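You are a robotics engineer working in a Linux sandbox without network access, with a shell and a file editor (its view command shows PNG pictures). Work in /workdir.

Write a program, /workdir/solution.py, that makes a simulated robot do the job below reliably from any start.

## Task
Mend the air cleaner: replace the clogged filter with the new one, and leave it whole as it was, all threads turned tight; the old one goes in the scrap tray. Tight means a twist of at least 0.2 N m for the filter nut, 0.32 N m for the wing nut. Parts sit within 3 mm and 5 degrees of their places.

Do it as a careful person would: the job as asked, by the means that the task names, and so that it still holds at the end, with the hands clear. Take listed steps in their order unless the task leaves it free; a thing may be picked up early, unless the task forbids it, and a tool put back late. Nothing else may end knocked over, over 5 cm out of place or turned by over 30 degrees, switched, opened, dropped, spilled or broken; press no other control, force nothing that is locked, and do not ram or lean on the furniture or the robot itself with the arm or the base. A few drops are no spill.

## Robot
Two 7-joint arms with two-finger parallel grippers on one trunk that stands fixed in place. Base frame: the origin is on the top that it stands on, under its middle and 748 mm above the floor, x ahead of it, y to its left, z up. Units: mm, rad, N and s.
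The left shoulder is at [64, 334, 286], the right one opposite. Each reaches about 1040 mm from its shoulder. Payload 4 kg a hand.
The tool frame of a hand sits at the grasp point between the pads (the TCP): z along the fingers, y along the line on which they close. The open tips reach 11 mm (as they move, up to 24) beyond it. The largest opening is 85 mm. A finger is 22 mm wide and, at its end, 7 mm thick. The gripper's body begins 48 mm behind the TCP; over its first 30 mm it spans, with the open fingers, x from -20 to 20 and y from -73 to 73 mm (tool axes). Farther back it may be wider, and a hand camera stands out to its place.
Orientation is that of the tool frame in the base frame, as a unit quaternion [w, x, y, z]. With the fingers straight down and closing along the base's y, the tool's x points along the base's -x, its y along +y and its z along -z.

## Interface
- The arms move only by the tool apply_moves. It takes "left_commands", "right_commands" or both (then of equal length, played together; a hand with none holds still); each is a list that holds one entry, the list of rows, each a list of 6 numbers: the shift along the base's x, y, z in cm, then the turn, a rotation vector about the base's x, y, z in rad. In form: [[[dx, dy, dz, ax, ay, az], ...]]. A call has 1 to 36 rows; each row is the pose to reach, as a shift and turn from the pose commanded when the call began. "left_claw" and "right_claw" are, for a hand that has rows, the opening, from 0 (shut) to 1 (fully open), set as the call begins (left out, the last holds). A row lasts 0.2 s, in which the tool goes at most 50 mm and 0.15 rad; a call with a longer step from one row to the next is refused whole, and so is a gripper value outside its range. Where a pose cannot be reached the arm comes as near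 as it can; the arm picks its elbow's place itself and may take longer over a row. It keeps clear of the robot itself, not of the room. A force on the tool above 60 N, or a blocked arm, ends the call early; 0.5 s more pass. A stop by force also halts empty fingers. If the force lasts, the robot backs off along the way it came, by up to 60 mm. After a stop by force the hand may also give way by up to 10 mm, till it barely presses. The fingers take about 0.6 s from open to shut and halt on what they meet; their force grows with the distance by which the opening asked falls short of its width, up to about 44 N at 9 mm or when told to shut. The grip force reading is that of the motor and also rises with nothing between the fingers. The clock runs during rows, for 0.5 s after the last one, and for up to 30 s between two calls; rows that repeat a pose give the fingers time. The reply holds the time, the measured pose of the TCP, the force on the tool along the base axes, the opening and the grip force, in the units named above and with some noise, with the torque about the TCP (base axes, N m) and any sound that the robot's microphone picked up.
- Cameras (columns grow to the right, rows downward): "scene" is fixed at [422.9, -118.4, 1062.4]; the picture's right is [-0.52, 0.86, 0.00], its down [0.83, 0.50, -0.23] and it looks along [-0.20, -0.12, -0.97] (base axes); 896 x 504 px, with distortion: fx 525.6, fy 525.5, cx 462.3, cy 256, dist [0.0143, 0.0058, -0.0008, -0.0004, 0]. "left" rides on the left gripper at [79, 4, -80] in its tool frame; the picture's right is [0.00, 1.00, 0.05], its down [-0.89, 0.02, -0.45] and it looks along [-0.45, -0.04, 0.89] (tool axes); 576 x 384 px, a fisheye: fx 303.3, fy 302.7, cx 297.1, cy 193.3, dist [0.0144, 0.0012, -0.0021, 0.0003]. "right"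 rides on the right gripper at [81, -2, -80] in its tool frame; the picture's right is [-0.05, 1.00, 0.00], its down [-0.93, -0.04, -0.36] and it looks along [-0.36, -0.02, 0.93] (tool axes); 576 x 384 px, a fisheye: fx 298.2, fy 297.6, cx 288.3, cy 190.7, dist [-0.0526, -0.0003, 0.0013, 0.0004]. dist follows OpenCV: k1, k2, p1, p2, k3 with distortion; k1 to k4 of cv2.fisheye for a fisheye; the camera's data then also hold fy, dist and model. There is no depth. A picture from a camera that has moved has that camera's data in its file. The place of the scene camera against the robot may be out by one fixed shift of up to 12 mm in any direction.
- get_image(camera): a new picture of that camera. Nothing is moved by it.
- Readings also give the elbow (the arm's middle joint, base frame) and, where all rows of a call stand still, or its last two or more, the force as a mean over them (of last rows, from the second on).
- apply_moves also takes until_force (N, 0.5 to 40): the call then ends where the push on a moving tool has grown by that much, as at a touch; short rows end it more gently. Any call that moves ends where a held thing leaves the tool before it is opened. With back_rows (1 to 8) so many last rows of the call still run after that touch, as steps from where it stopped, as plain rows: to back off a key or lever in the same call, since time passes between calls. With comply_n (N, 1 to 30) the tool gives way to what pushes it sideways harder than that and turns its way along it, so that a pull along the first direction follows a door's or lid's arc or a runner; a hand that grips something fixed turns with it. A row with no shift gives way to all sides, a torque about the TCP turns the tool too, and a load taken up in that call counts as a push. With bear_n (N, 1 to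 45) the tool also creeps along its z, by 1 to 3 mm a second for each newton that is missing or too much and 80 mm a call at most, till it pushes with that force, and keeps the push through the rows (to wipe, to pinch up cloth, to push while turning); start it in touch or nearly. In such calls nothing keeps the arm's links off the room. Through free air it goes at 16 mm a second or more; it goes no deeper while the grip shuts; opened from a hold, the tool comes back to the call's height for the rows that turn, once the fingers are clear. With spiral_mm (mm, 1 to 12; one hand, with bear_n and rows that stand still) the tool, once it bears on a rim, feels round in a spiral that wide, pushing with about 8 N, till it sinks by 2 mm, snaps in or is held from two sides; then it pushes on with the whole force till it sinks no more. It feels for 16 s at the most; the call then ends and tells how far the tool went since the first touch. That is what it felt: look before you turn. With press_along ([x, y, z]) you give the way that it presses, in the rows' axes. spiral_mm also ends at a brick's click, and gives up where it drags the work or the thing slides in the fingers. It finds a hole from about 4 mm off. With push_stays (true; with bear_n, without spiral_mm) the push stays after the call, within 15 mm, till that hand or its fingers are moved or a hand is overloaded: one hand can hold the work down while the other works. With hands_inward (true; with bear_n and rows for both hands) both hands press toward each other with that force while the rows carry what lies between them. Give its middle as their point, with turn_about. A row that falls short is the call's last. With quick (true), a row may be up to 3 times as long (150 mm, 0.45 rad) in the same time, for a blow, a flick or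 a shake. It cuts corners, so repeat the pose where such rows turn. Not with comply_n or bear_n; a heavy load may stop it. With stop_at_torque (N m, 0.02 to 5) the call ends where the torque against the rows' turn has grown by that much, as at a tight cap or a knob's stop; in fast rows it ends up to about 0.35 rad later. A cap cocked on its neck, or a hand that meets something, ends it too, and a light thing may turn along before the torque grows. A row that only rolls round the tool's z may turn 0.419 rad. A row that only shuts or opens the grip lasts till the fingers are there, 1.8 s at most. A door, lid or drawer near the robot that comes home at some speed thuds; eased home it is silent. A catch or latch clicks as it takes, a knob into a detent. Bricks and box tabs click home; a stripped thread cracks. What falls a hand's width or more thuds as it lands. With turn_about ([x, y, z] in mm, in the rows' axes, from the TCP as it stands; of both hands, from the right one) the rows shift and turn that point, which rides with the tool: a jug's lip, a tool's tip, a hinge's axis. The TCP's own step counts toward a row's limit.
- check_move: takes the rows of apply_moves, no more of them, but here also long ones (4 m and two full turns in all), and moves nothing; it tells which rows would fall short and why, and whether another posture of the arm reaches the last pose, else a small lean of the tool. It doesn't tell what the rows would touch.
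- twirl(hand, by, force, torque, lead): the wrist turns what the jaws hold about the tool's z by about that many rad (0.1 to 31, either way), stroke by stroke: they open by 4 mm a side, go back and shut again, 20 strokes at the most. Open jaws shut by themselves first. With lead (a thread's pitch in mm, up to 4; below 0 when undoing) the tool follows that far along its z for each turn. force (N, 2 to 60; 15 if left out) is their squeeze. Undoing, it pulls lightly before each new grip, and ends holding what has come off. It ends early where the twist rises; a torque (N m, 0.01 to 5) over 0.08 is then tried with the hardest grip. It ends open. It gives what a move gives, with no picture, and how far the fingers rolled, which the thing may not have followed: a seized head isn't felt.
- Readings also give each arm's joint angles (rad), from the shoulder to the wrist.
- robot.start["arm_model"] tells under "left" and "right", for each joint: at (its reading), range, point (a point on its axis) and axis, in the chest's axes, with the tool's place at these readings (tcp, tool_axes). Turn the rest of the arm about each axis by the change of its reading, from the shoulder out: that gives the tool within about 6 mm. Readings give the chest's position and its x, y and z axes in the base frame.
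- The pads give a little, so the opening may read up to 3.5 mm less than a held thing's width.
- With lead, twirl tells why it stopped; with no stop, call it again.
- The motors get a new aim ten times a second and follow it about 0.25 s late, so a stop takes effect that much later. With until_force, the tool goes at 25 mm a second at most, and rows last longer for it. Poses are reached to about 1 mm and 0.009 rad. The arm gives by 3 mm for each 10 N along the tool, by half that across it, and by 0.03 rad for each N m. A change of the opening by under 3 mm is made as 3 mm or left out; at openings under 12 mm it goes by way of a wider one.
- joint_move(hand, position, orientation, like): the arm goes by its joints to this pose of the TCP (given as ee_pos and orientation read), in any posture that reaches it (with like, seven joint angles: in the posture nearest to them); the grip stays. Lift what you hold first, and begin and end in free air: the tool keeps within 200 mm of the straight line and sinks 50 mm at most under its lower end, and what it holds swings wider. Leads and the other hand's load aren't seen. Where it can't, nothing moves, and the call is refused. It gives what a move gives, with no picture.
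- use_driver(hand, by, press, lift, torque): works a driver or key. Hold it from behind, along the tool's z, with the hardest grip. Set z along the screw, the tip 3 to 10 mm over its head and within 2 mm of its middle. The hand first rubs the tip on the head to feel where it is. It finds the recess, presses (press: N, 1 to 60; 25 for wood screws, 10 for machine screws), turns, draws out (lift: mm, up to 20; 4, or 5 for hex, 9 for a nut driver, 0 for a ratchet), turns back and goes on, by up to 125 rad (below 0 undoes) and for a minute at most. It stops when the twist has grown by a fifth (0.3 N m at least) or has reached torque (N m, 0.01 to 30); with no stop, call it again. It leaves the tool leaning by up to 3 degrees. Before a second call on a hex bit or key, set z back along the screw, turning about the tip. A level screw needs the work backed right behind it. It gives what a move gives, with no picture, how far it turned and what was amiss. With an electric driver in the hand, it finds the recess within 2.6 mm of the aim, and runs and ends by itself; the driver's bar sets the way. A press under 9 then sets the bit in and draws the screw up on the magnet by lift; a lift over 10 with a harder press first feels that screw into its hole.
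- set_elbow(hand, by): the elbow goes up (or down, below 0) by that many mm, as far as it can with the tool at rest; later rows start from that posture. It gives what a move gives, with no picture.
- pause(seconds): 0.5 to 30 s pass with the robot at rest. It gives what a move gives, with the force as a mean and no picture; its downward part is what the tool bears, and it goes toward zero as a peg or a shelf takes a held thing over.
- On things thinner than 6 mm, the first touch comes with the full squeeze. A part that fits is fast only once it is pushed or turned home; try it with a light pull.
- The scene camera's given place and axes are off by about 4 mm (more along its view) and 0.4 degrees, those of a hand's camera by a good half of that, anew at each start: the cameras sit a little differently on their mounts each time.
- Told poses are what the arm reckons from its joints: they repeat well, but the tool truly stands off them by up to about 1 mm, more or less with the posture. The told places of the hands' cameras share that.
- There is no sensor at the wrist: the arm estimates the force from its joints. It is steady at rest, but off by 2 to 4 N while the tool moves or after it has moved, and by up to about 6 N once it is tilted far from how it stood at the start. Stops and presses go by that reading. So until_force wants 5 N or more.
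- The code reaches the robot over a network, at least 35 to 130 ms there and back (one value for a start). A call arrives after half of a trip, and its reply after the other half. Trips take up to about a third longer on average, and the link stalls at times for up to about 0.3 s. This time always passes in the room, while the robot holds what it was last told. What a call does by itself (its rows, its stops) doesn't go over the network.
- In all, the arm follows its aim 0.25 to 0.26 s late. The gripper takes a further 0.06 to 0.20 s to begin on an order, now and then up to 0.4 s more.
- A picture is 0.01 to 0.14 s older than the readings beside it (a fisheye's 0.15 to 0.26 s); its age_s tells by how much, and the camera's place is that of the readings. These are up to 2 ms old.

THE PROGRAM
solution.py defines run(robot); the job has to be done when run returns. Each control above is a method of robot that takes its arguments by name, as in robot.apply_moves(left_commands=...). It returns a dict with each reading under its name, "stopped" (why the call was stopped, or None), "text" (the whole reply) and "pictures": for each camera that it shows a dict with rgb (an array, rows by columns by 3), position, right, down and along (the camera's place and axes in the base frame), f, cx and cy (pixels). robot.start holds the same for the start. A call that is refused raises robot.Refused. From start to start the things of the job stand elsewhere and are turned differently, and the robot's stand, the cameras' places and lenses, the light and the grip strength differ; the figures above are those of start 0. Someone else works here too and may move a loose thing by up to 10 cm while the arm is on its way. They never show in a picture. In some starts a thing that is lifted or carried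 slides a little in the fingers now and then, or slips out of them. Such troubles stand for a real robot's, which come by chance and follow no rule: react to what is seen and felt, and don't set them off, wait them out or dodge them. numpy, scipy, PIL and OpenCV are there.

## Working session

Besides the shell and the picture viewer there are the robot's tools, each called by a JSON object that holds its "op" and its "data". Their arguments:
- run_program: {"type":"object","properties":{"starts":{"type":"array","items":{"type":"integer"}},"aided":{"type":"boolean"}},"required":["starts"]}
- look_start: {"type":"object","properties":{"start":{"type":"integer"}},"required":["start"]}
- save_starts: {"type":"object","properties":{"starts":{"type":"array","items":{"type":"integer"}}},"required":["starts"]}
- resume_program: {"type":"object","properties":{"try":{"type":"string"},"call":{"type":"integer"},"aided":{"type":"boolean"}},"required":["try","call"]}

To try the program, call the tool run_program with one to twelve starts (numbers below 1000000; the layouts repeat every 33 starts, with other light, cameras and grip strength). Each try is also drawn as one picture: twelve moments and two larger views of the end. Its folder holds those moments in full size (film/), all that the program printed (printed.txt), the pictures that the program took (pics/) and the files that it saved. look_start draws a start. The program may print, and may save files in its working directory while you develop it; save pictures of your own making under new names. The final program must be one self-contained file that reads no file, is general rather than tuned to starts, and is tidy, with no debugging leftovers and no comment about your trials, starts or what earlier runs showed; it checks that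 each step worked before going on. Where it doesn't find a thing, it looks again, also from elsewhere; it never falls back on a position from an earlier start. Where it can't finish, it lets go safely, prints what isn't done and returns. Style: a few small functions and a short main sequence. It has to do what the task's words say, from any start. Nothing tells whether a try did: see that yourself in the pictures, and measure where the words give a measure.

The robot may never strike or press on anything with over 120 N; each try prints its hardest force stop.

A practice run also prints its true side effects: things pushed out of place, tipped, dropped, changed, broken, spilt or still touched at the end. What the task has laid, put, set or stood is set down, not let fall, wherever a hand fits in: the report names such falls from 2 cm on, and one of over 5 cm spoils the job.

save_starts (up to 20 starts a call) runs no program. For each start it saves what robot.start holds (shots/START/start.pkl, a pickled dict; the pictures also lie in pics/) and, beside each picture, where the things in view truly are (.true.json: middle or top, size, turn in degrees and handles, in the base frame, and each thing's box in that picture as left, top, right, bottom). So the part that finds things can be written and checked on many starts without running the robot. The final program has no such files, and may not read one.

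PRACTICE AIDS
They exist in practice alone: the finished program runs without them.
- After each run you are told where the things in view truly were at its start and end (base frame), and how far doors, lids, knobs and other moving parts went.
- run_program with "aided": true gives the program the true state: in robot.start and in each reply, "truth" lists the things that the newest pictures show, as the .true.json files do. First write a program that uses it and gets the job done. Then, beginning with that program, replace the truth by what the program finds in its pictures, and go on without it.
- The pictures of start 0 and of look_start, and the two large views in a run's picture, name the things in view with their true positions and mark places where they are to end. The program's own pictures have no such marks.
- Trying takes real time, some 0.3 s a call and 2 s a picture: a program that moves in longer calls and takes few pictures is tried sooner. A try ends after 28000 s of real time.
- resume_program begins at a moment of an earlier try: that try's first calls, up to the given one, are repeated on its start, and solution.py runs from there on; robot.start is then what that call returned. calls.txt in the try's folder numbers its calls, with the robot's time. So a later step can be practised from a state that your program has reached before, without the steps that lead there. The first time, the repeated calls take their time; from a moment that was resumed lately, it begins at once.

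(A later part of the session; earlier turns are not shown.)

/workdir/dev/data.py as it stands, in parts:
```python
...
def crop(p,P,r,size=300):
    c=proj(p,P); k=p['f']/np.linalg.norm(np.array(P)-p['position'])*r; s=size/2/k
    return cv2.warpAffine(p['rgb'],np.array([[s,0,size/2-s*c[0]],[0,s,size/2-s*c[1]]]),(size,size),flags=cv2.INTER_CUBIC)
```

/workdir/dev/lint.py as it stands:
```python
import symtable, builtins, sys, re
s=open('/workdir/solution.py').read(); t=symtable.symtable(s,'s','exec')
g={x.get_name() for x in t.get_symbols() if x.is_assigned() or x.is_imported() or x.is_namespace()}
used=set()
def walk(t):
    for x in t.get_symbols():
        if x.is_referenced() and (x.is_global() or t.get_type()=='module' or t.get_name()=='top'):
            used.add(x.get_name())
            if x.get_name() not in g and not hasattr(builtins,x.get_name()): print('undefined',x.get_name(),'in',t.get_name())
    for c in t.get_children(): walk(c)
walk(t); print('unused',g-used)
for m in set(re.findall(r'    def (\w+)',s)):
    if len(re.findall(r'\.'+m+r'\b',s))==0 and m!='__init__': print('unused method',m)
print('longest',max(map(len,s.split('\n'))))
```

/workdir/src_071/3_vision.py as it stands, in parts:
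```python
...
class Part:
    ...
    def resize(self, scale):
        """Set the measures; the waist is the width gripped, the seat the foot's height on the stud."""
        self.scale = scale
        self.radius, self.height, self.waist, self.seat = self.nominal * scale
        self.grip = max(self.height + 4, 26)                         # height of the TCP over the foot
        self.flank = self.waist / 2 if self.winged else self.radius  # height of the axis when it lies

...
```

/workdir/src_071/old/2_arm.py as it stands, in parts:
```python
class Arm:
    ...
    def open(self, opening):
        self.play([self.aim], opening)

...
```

View /tmp/ends072.png

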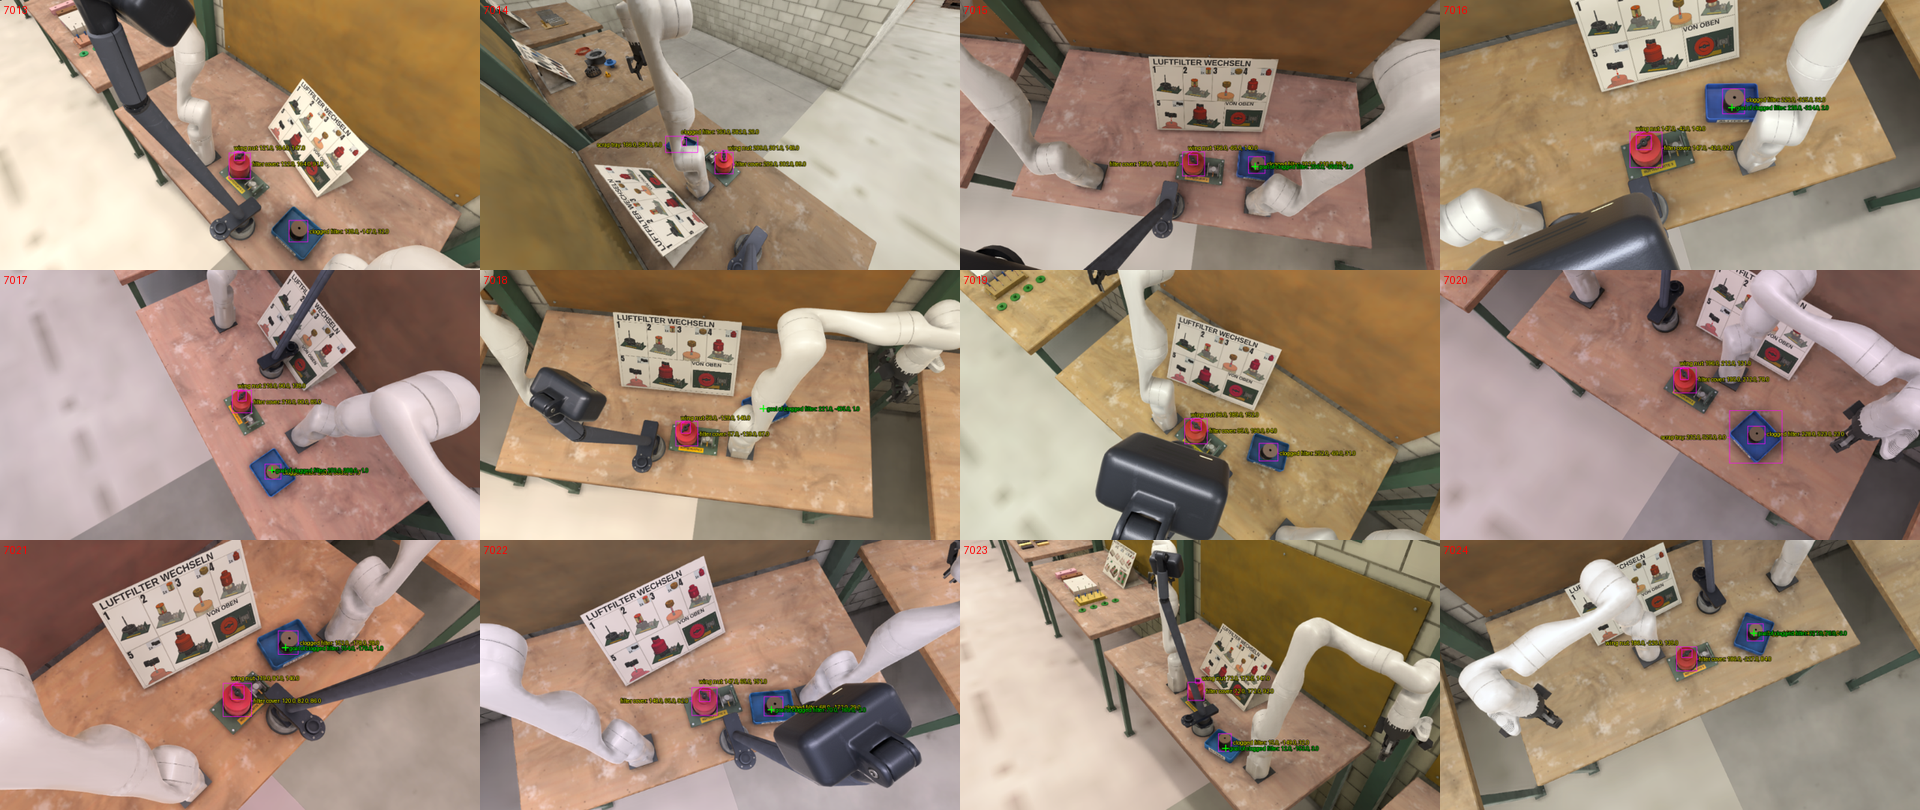

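{"op": "run_program", "data": {"starts": [7025,7026,7027,7028,7029,7030,7031,7032,7033,7034,7035,7036]}}

```text
start 7025: the program ran to its end; ended at 885 s after 445 calls; force stops 0; side effects: none; picture: runs/073_start7025/film.png
truly, at the start (base frame, mm): new filter middle [244.0, 318.0, 24.0], turned -145.0 degrees; filter cover middle [138.0, 44.0, 92.0], turned -91.0 degrees; wing nut middle [138.0, 44.0, 154.0], turned 179.0 degrees; cleaner scrap top [200.0, -271.0, -4.0], turned -82.0 degrees; leaflet middle [467.0, 67.0, 124.0], turned -93.0 degrees
truly, at the end (base frame, mm): new filter middle [138.0, 44.0, 74.0], turned 136.0 degrees; filter cover middle [137.0, 44.0, 92.0], turned -91.0 degrees; filter nut middle [138.0, 44.0, 114.0], turned -29.0 degrees; wing nut middle [138.0, 44.0, 152.0], turned 33.0 degrees; clogged filter middle [199.0, -273.0, 28.0], turned -68.0 degrees

start 7026: the program ran to its end; ended at 965 s after 485 calls; force stops 0; side effects: none; picture: runs/073_start7026/film.png
truly, at the start (base frame, mm): new filter middle [80.0, 150.0, 21.0], turned 84.0 degrees; filter cover middle [155.0, -66.0, 84.0], turned -85.0 degrees; wing nut middle [155.0, -66.0, 140.0], turned -85.0 degrees; cleaner scrap top [239.0, -375.0, -5.0], turned -132.0 degrees; leaflet middle [470.0, -79.0, 134.0], turned -101.0 degrees; scrap tray middle [239.0, -375.0, 9.0], turned -132.0 degrees
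truly, at the end (base frame, mm): filter cover middle [155.0, -66.0, 84.0], turned -56.0 degrees; wing nut middle [155.0, -66.0, 140.0], turned 9.0 degrees; clogged filter middle [238.0, -376.0, 25.0], turned -81.0 degrees; cleaner scrap top [239.0, -375.0, -5.0], turned -132.0 degrees

start 7027: the program ran to its end; ended at 905 s after 444 calls; force stops 0; side effects: none; picture: runs/073_start7027/film.png
truly, at the start (base frame, mm): new filter middle [257.0, 183.0, 25.0], turned 119.0 degrees; filter cover middle [126.0, 166.0, 96.0], turned -95.0 degrees; wing nut middle [126.0, 166.0, 159.0], turned 79.0 degrees; cleaner scrap top [165.0, -73.0, -3.0], turned -81.0 degrees; leaflet middle [467.0, 256.0, 124.0], turned -84.0 degrees
truly, at the end (base frame, mm): new filter middle [125.0, 166.0, 77.0], turned 50.0 degrees; filter cover middle [126.0, 166.0, 96.0], turned -98.0 degrees; filter nut middle [126.0, 166.0, 118.0], turned -7.0 degrees; wing nut middle [126.0, 166.0, 157.0], turned 16.0 degrees; clogged filter middle [162.0, -74.0, 29.0], turned -61.0 degrees

start 7028: the program ran to its end; ended at 964 s after 483 calls; force stops 0; side effects: none; picture: runs/073_start7028/film.png
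truly, at the start (base frame, mm): new filter middle [223.0, 270.0, 31.0], turned 148.0 degrees; filter cover middle [120.0, 77.0, 100.0], turned -83.0 degrees; wing nut middle [120.0, 77.0, 161.0], turned -83.0 degrees; cleaner scrap top [167.0, -173.0, 3.0], turned -95.0 degrees; leaflet middle [448.0, 10.0, 131.0], turned -96.0 degrees; scrap tray middle [167.0, -173.0, 18.0], turned -95.0 degrees
truly, at the end (base frame, mm): new filter middle [120.0, 77.0, 82.0], turned 78.0 degrees; filter cover middle [120.0, 76.0, 100.0], turned -81.0 degrees; filter nut middle [120.0, 77.0, 123.0], turned 28.0 degrees; wing nut middle [120.0, 77.0, 161.0], turned -44.0 degrees; clogged filter middle [164.0, -174.0, 35.0], turned -40.0 degrees; cleaner scrap top [167.0, -173.0, 3.0], turned -95.0 degrees

start 7029: the program ran to its end; ended at 1085 s after 553 calls; force stops 0; side effects: none; picture: runs/073_start7029/film.png
truly, at the start (base frame, mm): new filter middle [157.0, -571.0, 23.0], turned 0.0 degrees; filter cover middle [83.0, -187.0, 90.0], turned 83.0 degrees; wing nut middle [83.0, -187.0, 151.0], turned -115.0 degrees; cleaner scrap top [175.0, 66.0, -4.0], turned 66.0 degrees; scrap tray middle [175.0, 66.0, 9.0], turned 66.0 degrees
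truly, at the end (base frame, mm): filter cover middle [83.0, -188.0, 90.0], turned 100.0 degrees; wing nut middle [83.0, -187.0, 149.0], turned -111.0 degrees; clogged filter middle [174.0, 65.0, 27.0], turned -1.0 degrees; cleaner scrap top [175.0, 66.0, -4.0], turned 66.0 degrees
put_on: the left arm stopped: stopped in row 5 (left hand): the arm was blocked (arm near the other arm); the commanded pose is now the measured one
put_on: the wing nut slipped out of the hand

start 7030: the program ran to its end; ended at 876 s after 459 calls; force stops 0; side effects: none; picture: runs/073_start7030/film.png
truly, at the start (base frame, mm): new filter middle [97.0, 201.0, 23.0], turned -169.0 degrees; filter cover middle [137.0, -159.0, 84.0], turned -90.0 degrees; wing nut middle [137.0, -159.0, 138.0], turned -163.0 degrees; cleaner scrap top [304.0, -396.0, -1.0], turned -90.0 degrees; leaflet middle [476.0, -55.0, 135.0], turned -81.0 degrees; scrap tray middle [304.0, -396.0, 11.0], turned -90.0 degrees
truly, at the end (base frame, mm): filter cover middle [138.0, -159.0, 84.0], turned -90.0 degrees; wing nut middle [137.0, -159.0, 137.0], turned 9.0 degrees; clogged filter middle [305.0, -394.0, 27.0], turned 163.0 degrees; cleaner scrap top [304.0, -396.0, -1.0], turned -90.0 degrees

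start 7031: the program ran to its end; ended at 1205 s after 666 calls; force stops 0; side effects: none; picture: runs/073_start7031/film.png
truly, at the start (base frame, mm): new filter middle [289.0, 252.0, 27.0], turned -98.0 degrees; filter cover middle [151.0, -49.0, 89.0], turned -95.0 degrees; wing nut middle [151.0, -49.0, 145.0], turned -162.0 degrees; cleaner scrap top [205.0, -298.0, 2.0], turned -77.0 degrees; leaflet middle [465.0, -35.0, 137.0], turned -82.0 degrees; scrap tray middle [205.0, -298.0, 15.0], turned -77.0 degrees
truly, at the end (base frame, mm): filter cover middle [152.0, -49.0, 89.0], turned -99.0 degrees; wing nut middle [151.0, -49.0, 143.0], turned -12.0 degrees; clogged filter middle [205.0, -296.0, 31.0], turned -172.0 degrees; cleaner scrap top [205.0, -298.0, 2.0], turned -77.0 degrees
put_on: the filter nut slipped out of the hand
put_on: the filter nut slipped out of the hand
put_on: the filter nut slipped out of the hand

start 7032: the program ran to its end; ended at 949 s after 527 calls; force stops 0; side effects: none; picture: runs/073_start7032/film.png
truly, at the start (base frame, mm): new filter middle [91.0, 215.0, 25.0], turned 140.0 degrees; filter cover middle [113.0, 84.0, 95.0], turned -86.0 degrees; wing nut middle [113.0, 84.0, 156.0], turned -86.0 degrees; cleaner scrap top [199.0, -166.0, -4.0], turned -77.0 degrees; leaflet middle [429.0, 115.0, 131.0], turned -88.0 degrees; scrap tray middle [199.0, -166.0, 9.0], turned -77.0 degrees
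truly, at the end (base frame, mm): new filter middle [113.0, 83.0, 76.0], turned 88.0 degrees; filter cover middle [113.0, 84.0, 95.0], turned -86.0 degrees; filter nut middle [113.0, 84.0, 117.0], turned 43.0 degrees; wing nut middle [113.0, 84.0, 156.0], turned -76.0 degrees; clogged filter middle [200.0, -167.0, 28.0], turned -45.0 degrees

start 7033: the program ran to its end; ended at 976 s after 465 calls; force stops 0; side effects: none; picture: runs/073_start7033/film.png
truly, at the start (base frame, mm): new filter middle [248.0, 140.0, 27.0], turned -179.0 degrees; filter cover middle [133.0, 164.0, 90.0], turned -88.0 degrees; wing nut middle [133.0, 164.0, 145.0], turned -86.0 degrees; cleaner scrap top [107.0, -168.0, 3.0], turned -89.0 degrees; leaflet middle [469.0, 123.0, 123.0], turned -76.0 degrees
truly, at the end (base frame, mm): new filter middle [133.0, 164.0, 73.0], turned 147.0 degrees; filter cover middle [133.0, 164.0, 90.0], turned -80.0 degrees; filter nut middle [133.0, 164.0, 110.0], turned 33.0 degrees; wing nut middle [133.0, 164.0, 144.0], turned -92.0 degrees; clogged filter middle [100.0, -169.0, 32.0], turned -40.0 degrees; cleaner scrap top [107.0, -168.0, 3.0], turned -89.0 degrees

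start 7034: the program ran to its end; ended at 925 s after 462 calls; force stops 0; side effects: none; picture: runs/073_start7034/film.png
truly, at the start (base frame, mm): new filter middle [252.0, 529.0, 29.0], turned -31.0 degrees; filter cover middle [141.0, 217.0, 94.0], turned -90.0 degrees; wing nut middle [141.0, 217.0, 151.0], turned -90.0 degrees; cleaner scrap top [179.0, -128.0, 3.0], turned -104.0 degrees; leaflet middle [397.0, 247.0, 141.0], turned -88.0 degrees; scrap tray middle [179.0, -128.0, 16.0], turned -104.0 degrees
truly, at the end (base frame, mm): new filter middle [141.0, 217.0, 77.0], turned 87.0 degrees; filter cover middle [142.0, 217.0, 94.0], turned -96.0 degrees; filter nut middle [141.0, 217.0, 115.0], turned -50.0 degrees; wing nut middle [141.0, 217.0, 151.0], turned 21.0 degrees; clogged filter middle [176.0, -129.0, 33.0], turned -35.0 degrees; cleaner scrap top [179.0, -128.0, 3.0], turned -104.0 degrees

start 7035: the program ran to its end; ended at 981 s after 531 calls; force stops 0; side effects: none; picture: runs/073_start7035/film.png
truly, at the start (base frame, mm): new filter middle [244.0, 138.0, 25.0], turned -133.0 degrees; filter cover middle [138.0, -96.0, 94.0], turned -84.0 degrees; wing nut middle [138.0, -96.0, 155.0], turned -84.0 degrees; cleaner scrap top [301.0, -349.0, -4.0], turned -59.0 degrees; leaflet middle [512.0, -82.0, 131.0], turned -85.0 degrees; scrap tray middle [301.0, -349.0, 9.0], turned -59.0 degrees
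truly, at the end (base frame, mm): filter cover middle [138.0, -97.0, 94.0], turned -7.0 degrees; wing nut middle [138.0, -96.0, 155.0], turned -117.0 degrees; clogged filter middle [301.0, -349.0, 28.0], turned -153.0 degrees; cleaner scrap top [301.0, -349.0, -4.0], turned -59.0 degrees
put_aside: the filter cover slipped out of the hand
put_on: the new filter slipped out of the hand
put_on: the new filter slipped out of the hand

start 7036: the program ran to its end; ended at 827 s after 432 calls; force stops 0; side effects: none; picture: runs/073_start7036/film.png
truly, at the start (base frame, mm): new filter middle [260.0, 57.0, 23.0], turned 34.0 degrees; filter cover middle [139.0, 106.0, 86.0], turned -95.0 degrees; wing nut middle [139.0, 106.0, 141.0], turned 8.0 degrees; cleaner scrap top [242.0, -79.0, -2.0], turned -95.0 degrees; leaflet middle [477.0, 154.0, 125.0], turned -97.0 degrees; scrap tray middle [242.0, -79.0, 12.0], turned -95.0 degrees
truly, at the end (base frame, mm): new filter middle [138.0, 106.0, 70.0], turned -9.0 degrees; filter cover middle [139.0, 106.0, 86.0], turned -96.0 degrees; wing nut middle [139.0, 106.0, 141.0], turned -31.0 degrees; clogged filter middle [242.0, -78.0, 27.0], turned -41.0 degrees; cleaner scrap top [242.0, -79.0, -2.0], turned -95.0 degrees
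```

```bash
cd /workdir; python - <<'E'
from PIL import Image, ImageDraw
import glob
fs=sorted(glob.glob('runs/073_*/film.png'))
W=Image.new('RGB',(4*480,3*270))
for k,f in enumerate(fs):
    im=Image.open(f).convert('RGB').crop((0,620,640,980)).resize((480,270),Image.LANCZOS)
    ImageDraw.Draw(im).text((4,4),f.split('start')[1][:4],fill=(255,0,0))
    W.paste(im,(k%4*480,k//4*270))
W.save('/tmp/ends073.png')
E
awk '{k=$4; if (k!=p){ if(p!="") printf "%s x%d (%s..%s, %ss)\n", p, n, a, b, t; n=0; a=$1; t=$2} p=k; n++; b=$1} END{printf "%s x%d\n",p,n}' runs/073_start7029/calls.txt | awk '{split($4,a,"s"); if (a[1]+0>470) print}' | tr '\n' ';'; echo; ls runs/073_start7029/pics | grep png | tr '\n' ' '
```

```text
apply_moves x4 (244..247, 470.6s);check_move x1 (248..248, 476.9s);apply_moves x5 (249..253, 479.3s);get_image x1 (254..254, 484.8s);check_move x1 (255..255, 485.8s);apply_moves x1 (256..256, 493.1s);check_move x1 (257..257, 493.4s);apply_moves x4 (258..261, 501.2s);get_image x1 (262..262, 504.7s);apply_moves x4 (263..266, 506.2s);check_move x1 (267..267, 512.6s);apply_moves x5 (268..272, 515.4s);get_image x1 (273..273, 522.2s);check_move x1 (274..274, 523.4s);apply_moves x2 (275..276, 526.6s);get_image x1 (277..277, 527.4s);check_move x1 (278..278, 527.8s);apply_moves x2 (279..280, 529.1s);get_image x1 (281..281, 529.9s);check_move x1 (282..282, 530.5s);apply_moves x4 (283..286, 538.2s);get_image x1 (287..287, 545.0s);apply_moves x4 (288..291, 546.8s);check_move x1 (292..292, 552.9s);apply_moves x6 (293..298, 560.6s);get_image x1 (299..299, 570.7s);check_move x1 (300..300, 572.0s);apply_moves x1 (301..301, 578.5s);check_move x1 (302..302, 578.8s);apply_moves x4 (303..306, 586.5s);get_image x1 (307..307, 592.6s);apply_moves x4 (308..311, 594.3s);check_move x1 (312..312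, 600.2s);apply_moves x11 (313..323, 604.5s);check_move x3 (324..326, 620.9s);apply_moves x1 (327..327, 622.4s);check_move x11 (328..338, 622.8s);apply_moves x3 (339..341, 629.2s);get_image x1 (342..342, 630.7s);apply_moves x4 (343..346, 632.5s);check_move x4 (347..350, 637.8s);apply_moves x1 (351..351, 643.8s);check_move x6 (352..357, 643.9s);apply_moves x63 (358..420, 644.9s);check_move x1 (421..421, 795.6s);apply_moves x2 (422..423, 803.5s);check_move x1 (424..424, 804.6s);apply_moves x4 (425..428, 812.4s);get_image x1 (429..429, 819.2s);apply_moves x4 (430..433, 821.4s);check_move x1 (434..434, 827.3s);apply_moves x5 (435..439, 831.8s);get_image x1 (440..440, 837.5s);check_move x1 (441..441, 839.2s);apply_moves x1 (442..442, 845.5s);check_move x1 (443..443, 845.8s);apply_moves x4 (444..447, 853.5s);get_image x1 (448..448, 862.0s);apply_moves x4 (449..452, 864.0s);check_move x1 (453..453, 869.8s);apply_moves x11 (454..464, 876.2s);check_move x1 (465..465, 892.6s);apply_moves x3 (466..468, 898.1s);get_image x1 (469..469, 901.7s);apply_moves x4 (470..473, 904.2s);check_move x1 (474..474, 909.5s);apply_moves x2 (475..476, 916.1s);check_move x1 (477..477, 917.7s);apply_moves x2 (478..479, 919.3s);get_image x1 (480..480, 920.5s);check_move x1 (481..481, 921.0s);apply_moves x2 (482..483, 922.3s);get_image x1 (484..484, 923.1s);check_move x1 (485..485, 942.1s);apply_moves x3 (486..488, 945.5s);get_image x1 (489..489, 947.0s);apply_moves x4 (490..493, 949.8s);check_move x1 (494..494, 955.1s);apply_moves x1 (495..495, 959.1s);check_move x6 (496..501, 959.1s);apply_moves x50 (502..551, 960.1s);check_move x1 (552..552, 1077.4s);
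000_left.png 000_right.png 000_scene.png 005_right.png 010_left.png 017_left.png 025_right.png 048_left.png 052_left.png 069_left.png 129_left.png 146_left.png 235_left.png 239_left.png 243_left.png 259_left.png 268_right.png 277_left.png 282_left.png 294_left.png 303_right.png 314_right.png 318_right.png 323_right.png 329_right.png 342_right.png 351_left.png 387_left.png 479_right.png 490_right.png 499_left.png 520_left.png 532_left.png 536_left.png 541_left.png 
```

View /tmp/ends073.png

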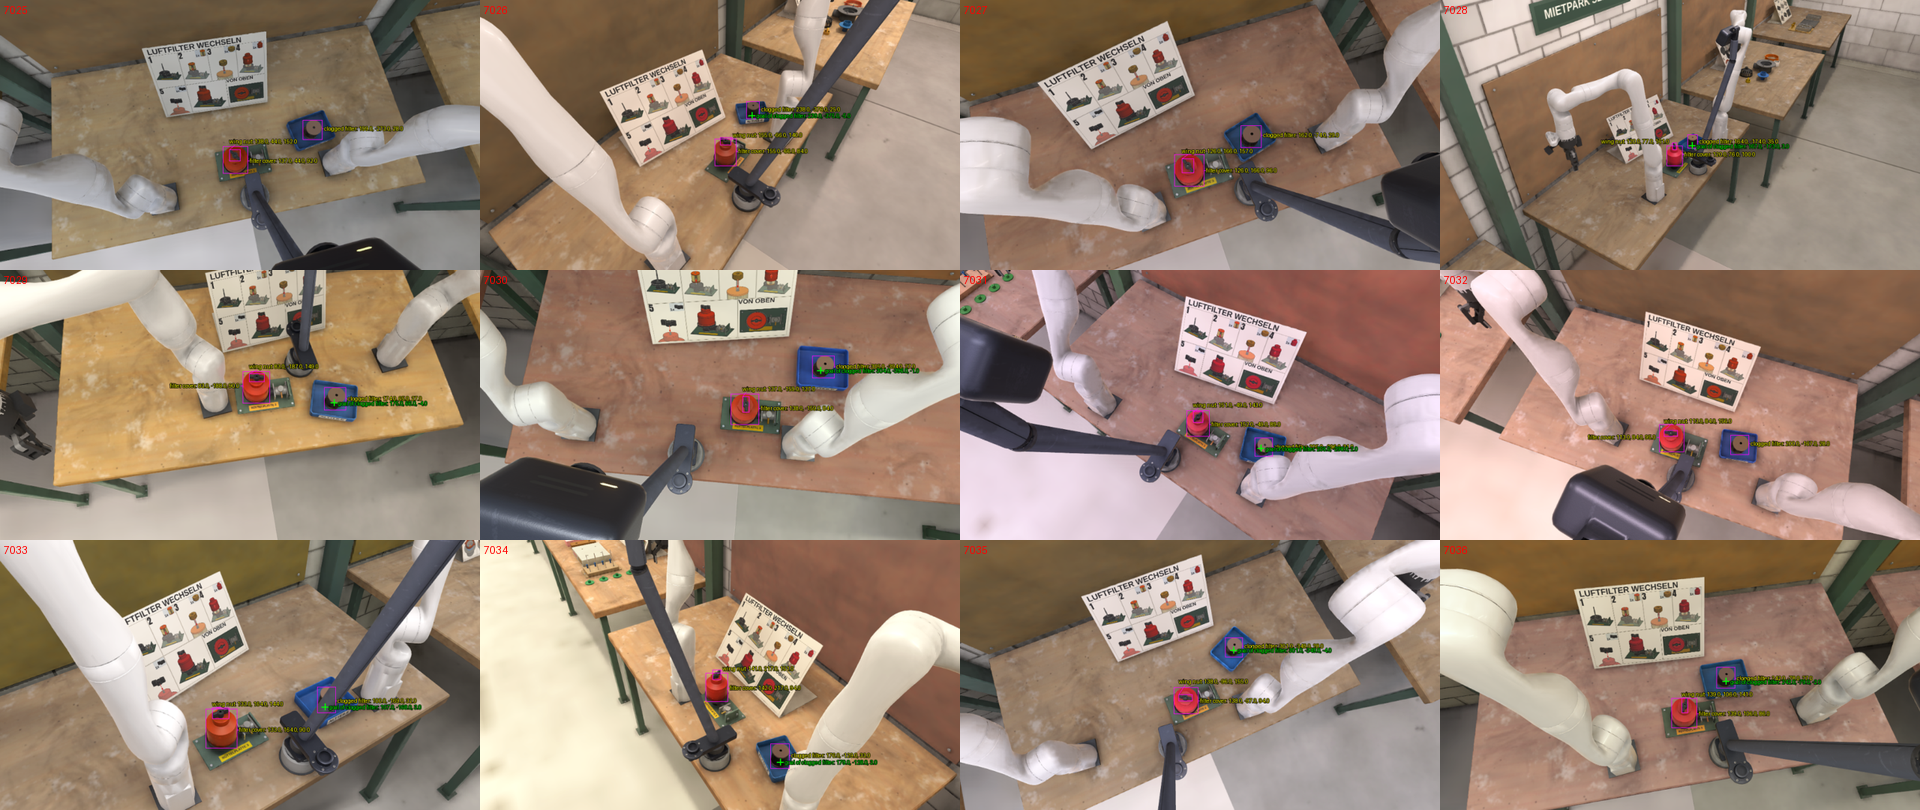

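View /workdir/runs/073_start7029/film.png

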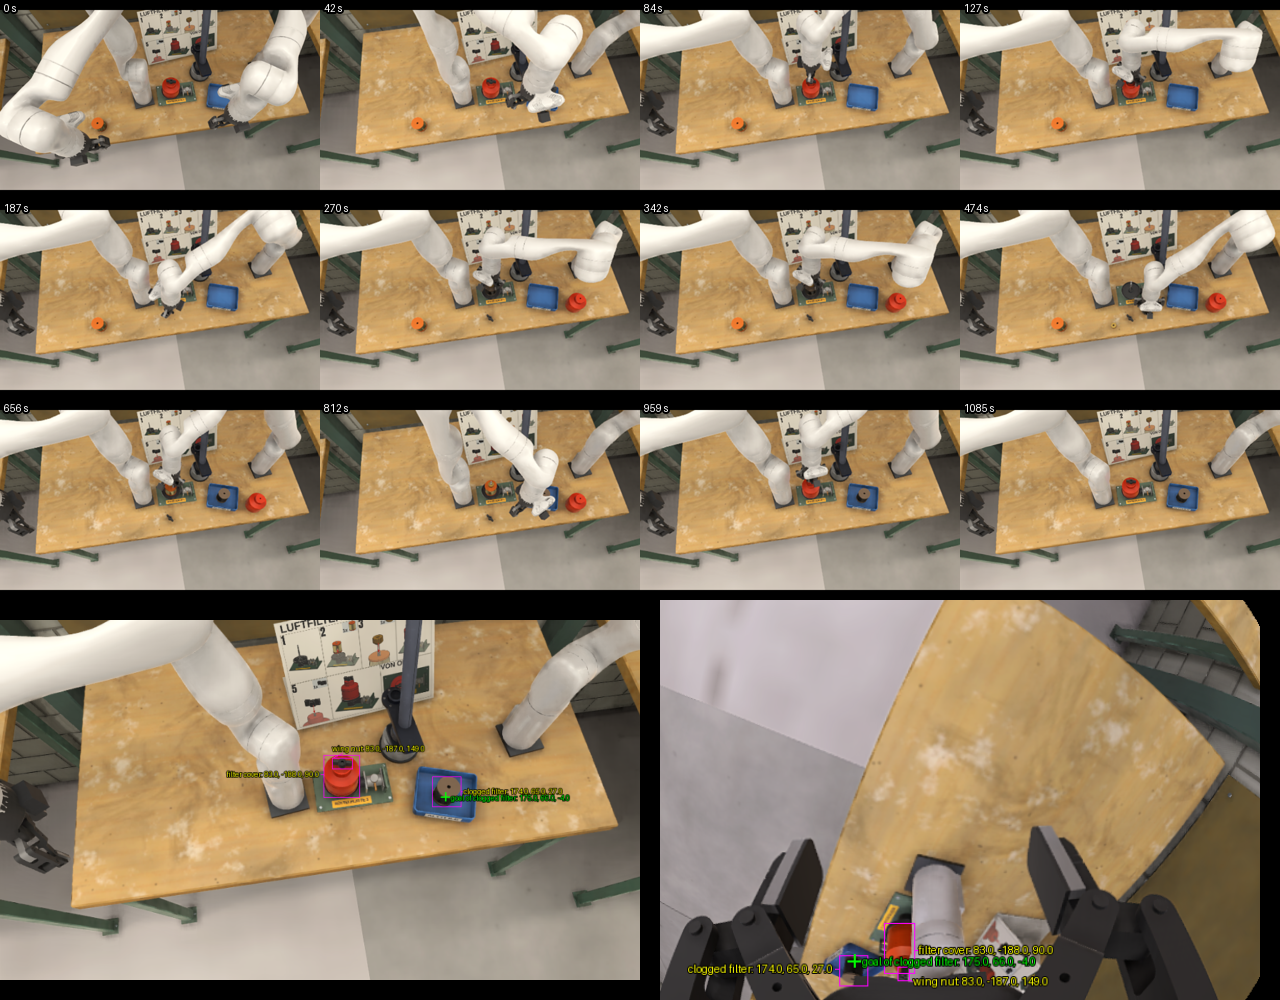

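```bash
cd /workdir; cmp solution.py runs/073_start7036/solution.py && cmp solution.py runs/072_start7013/solution.py && echo "final file is the tested one"; cat runs/07[23]_*/printed.txt | sed 's/^[a-z_]*: //' | cut -c1-60 | sort | uniq -c; grep -l slipped runs/07[23]_*/printed.txt | wc -l; grep -c "Not done" runs/07[23]_*/printed.txt | grep -v ":0"; python dev/lint.py
```

```text
final file is the tested one
      2 the clogged filter slipped out of the hand
      2 the filter cover slipped out of the hand
      3 the filter nut slipped out of the hand
      1 the fingers did not get the filter nut
      1 the left arm stopped: stopped in row 5 (left hand): the arm 
      2 the new filter slipped out of the hand
      1 the right arm has no way to where it has to go
      2 the wing nut slipped out of the hand
7
unused {'run'}
longest 120
```

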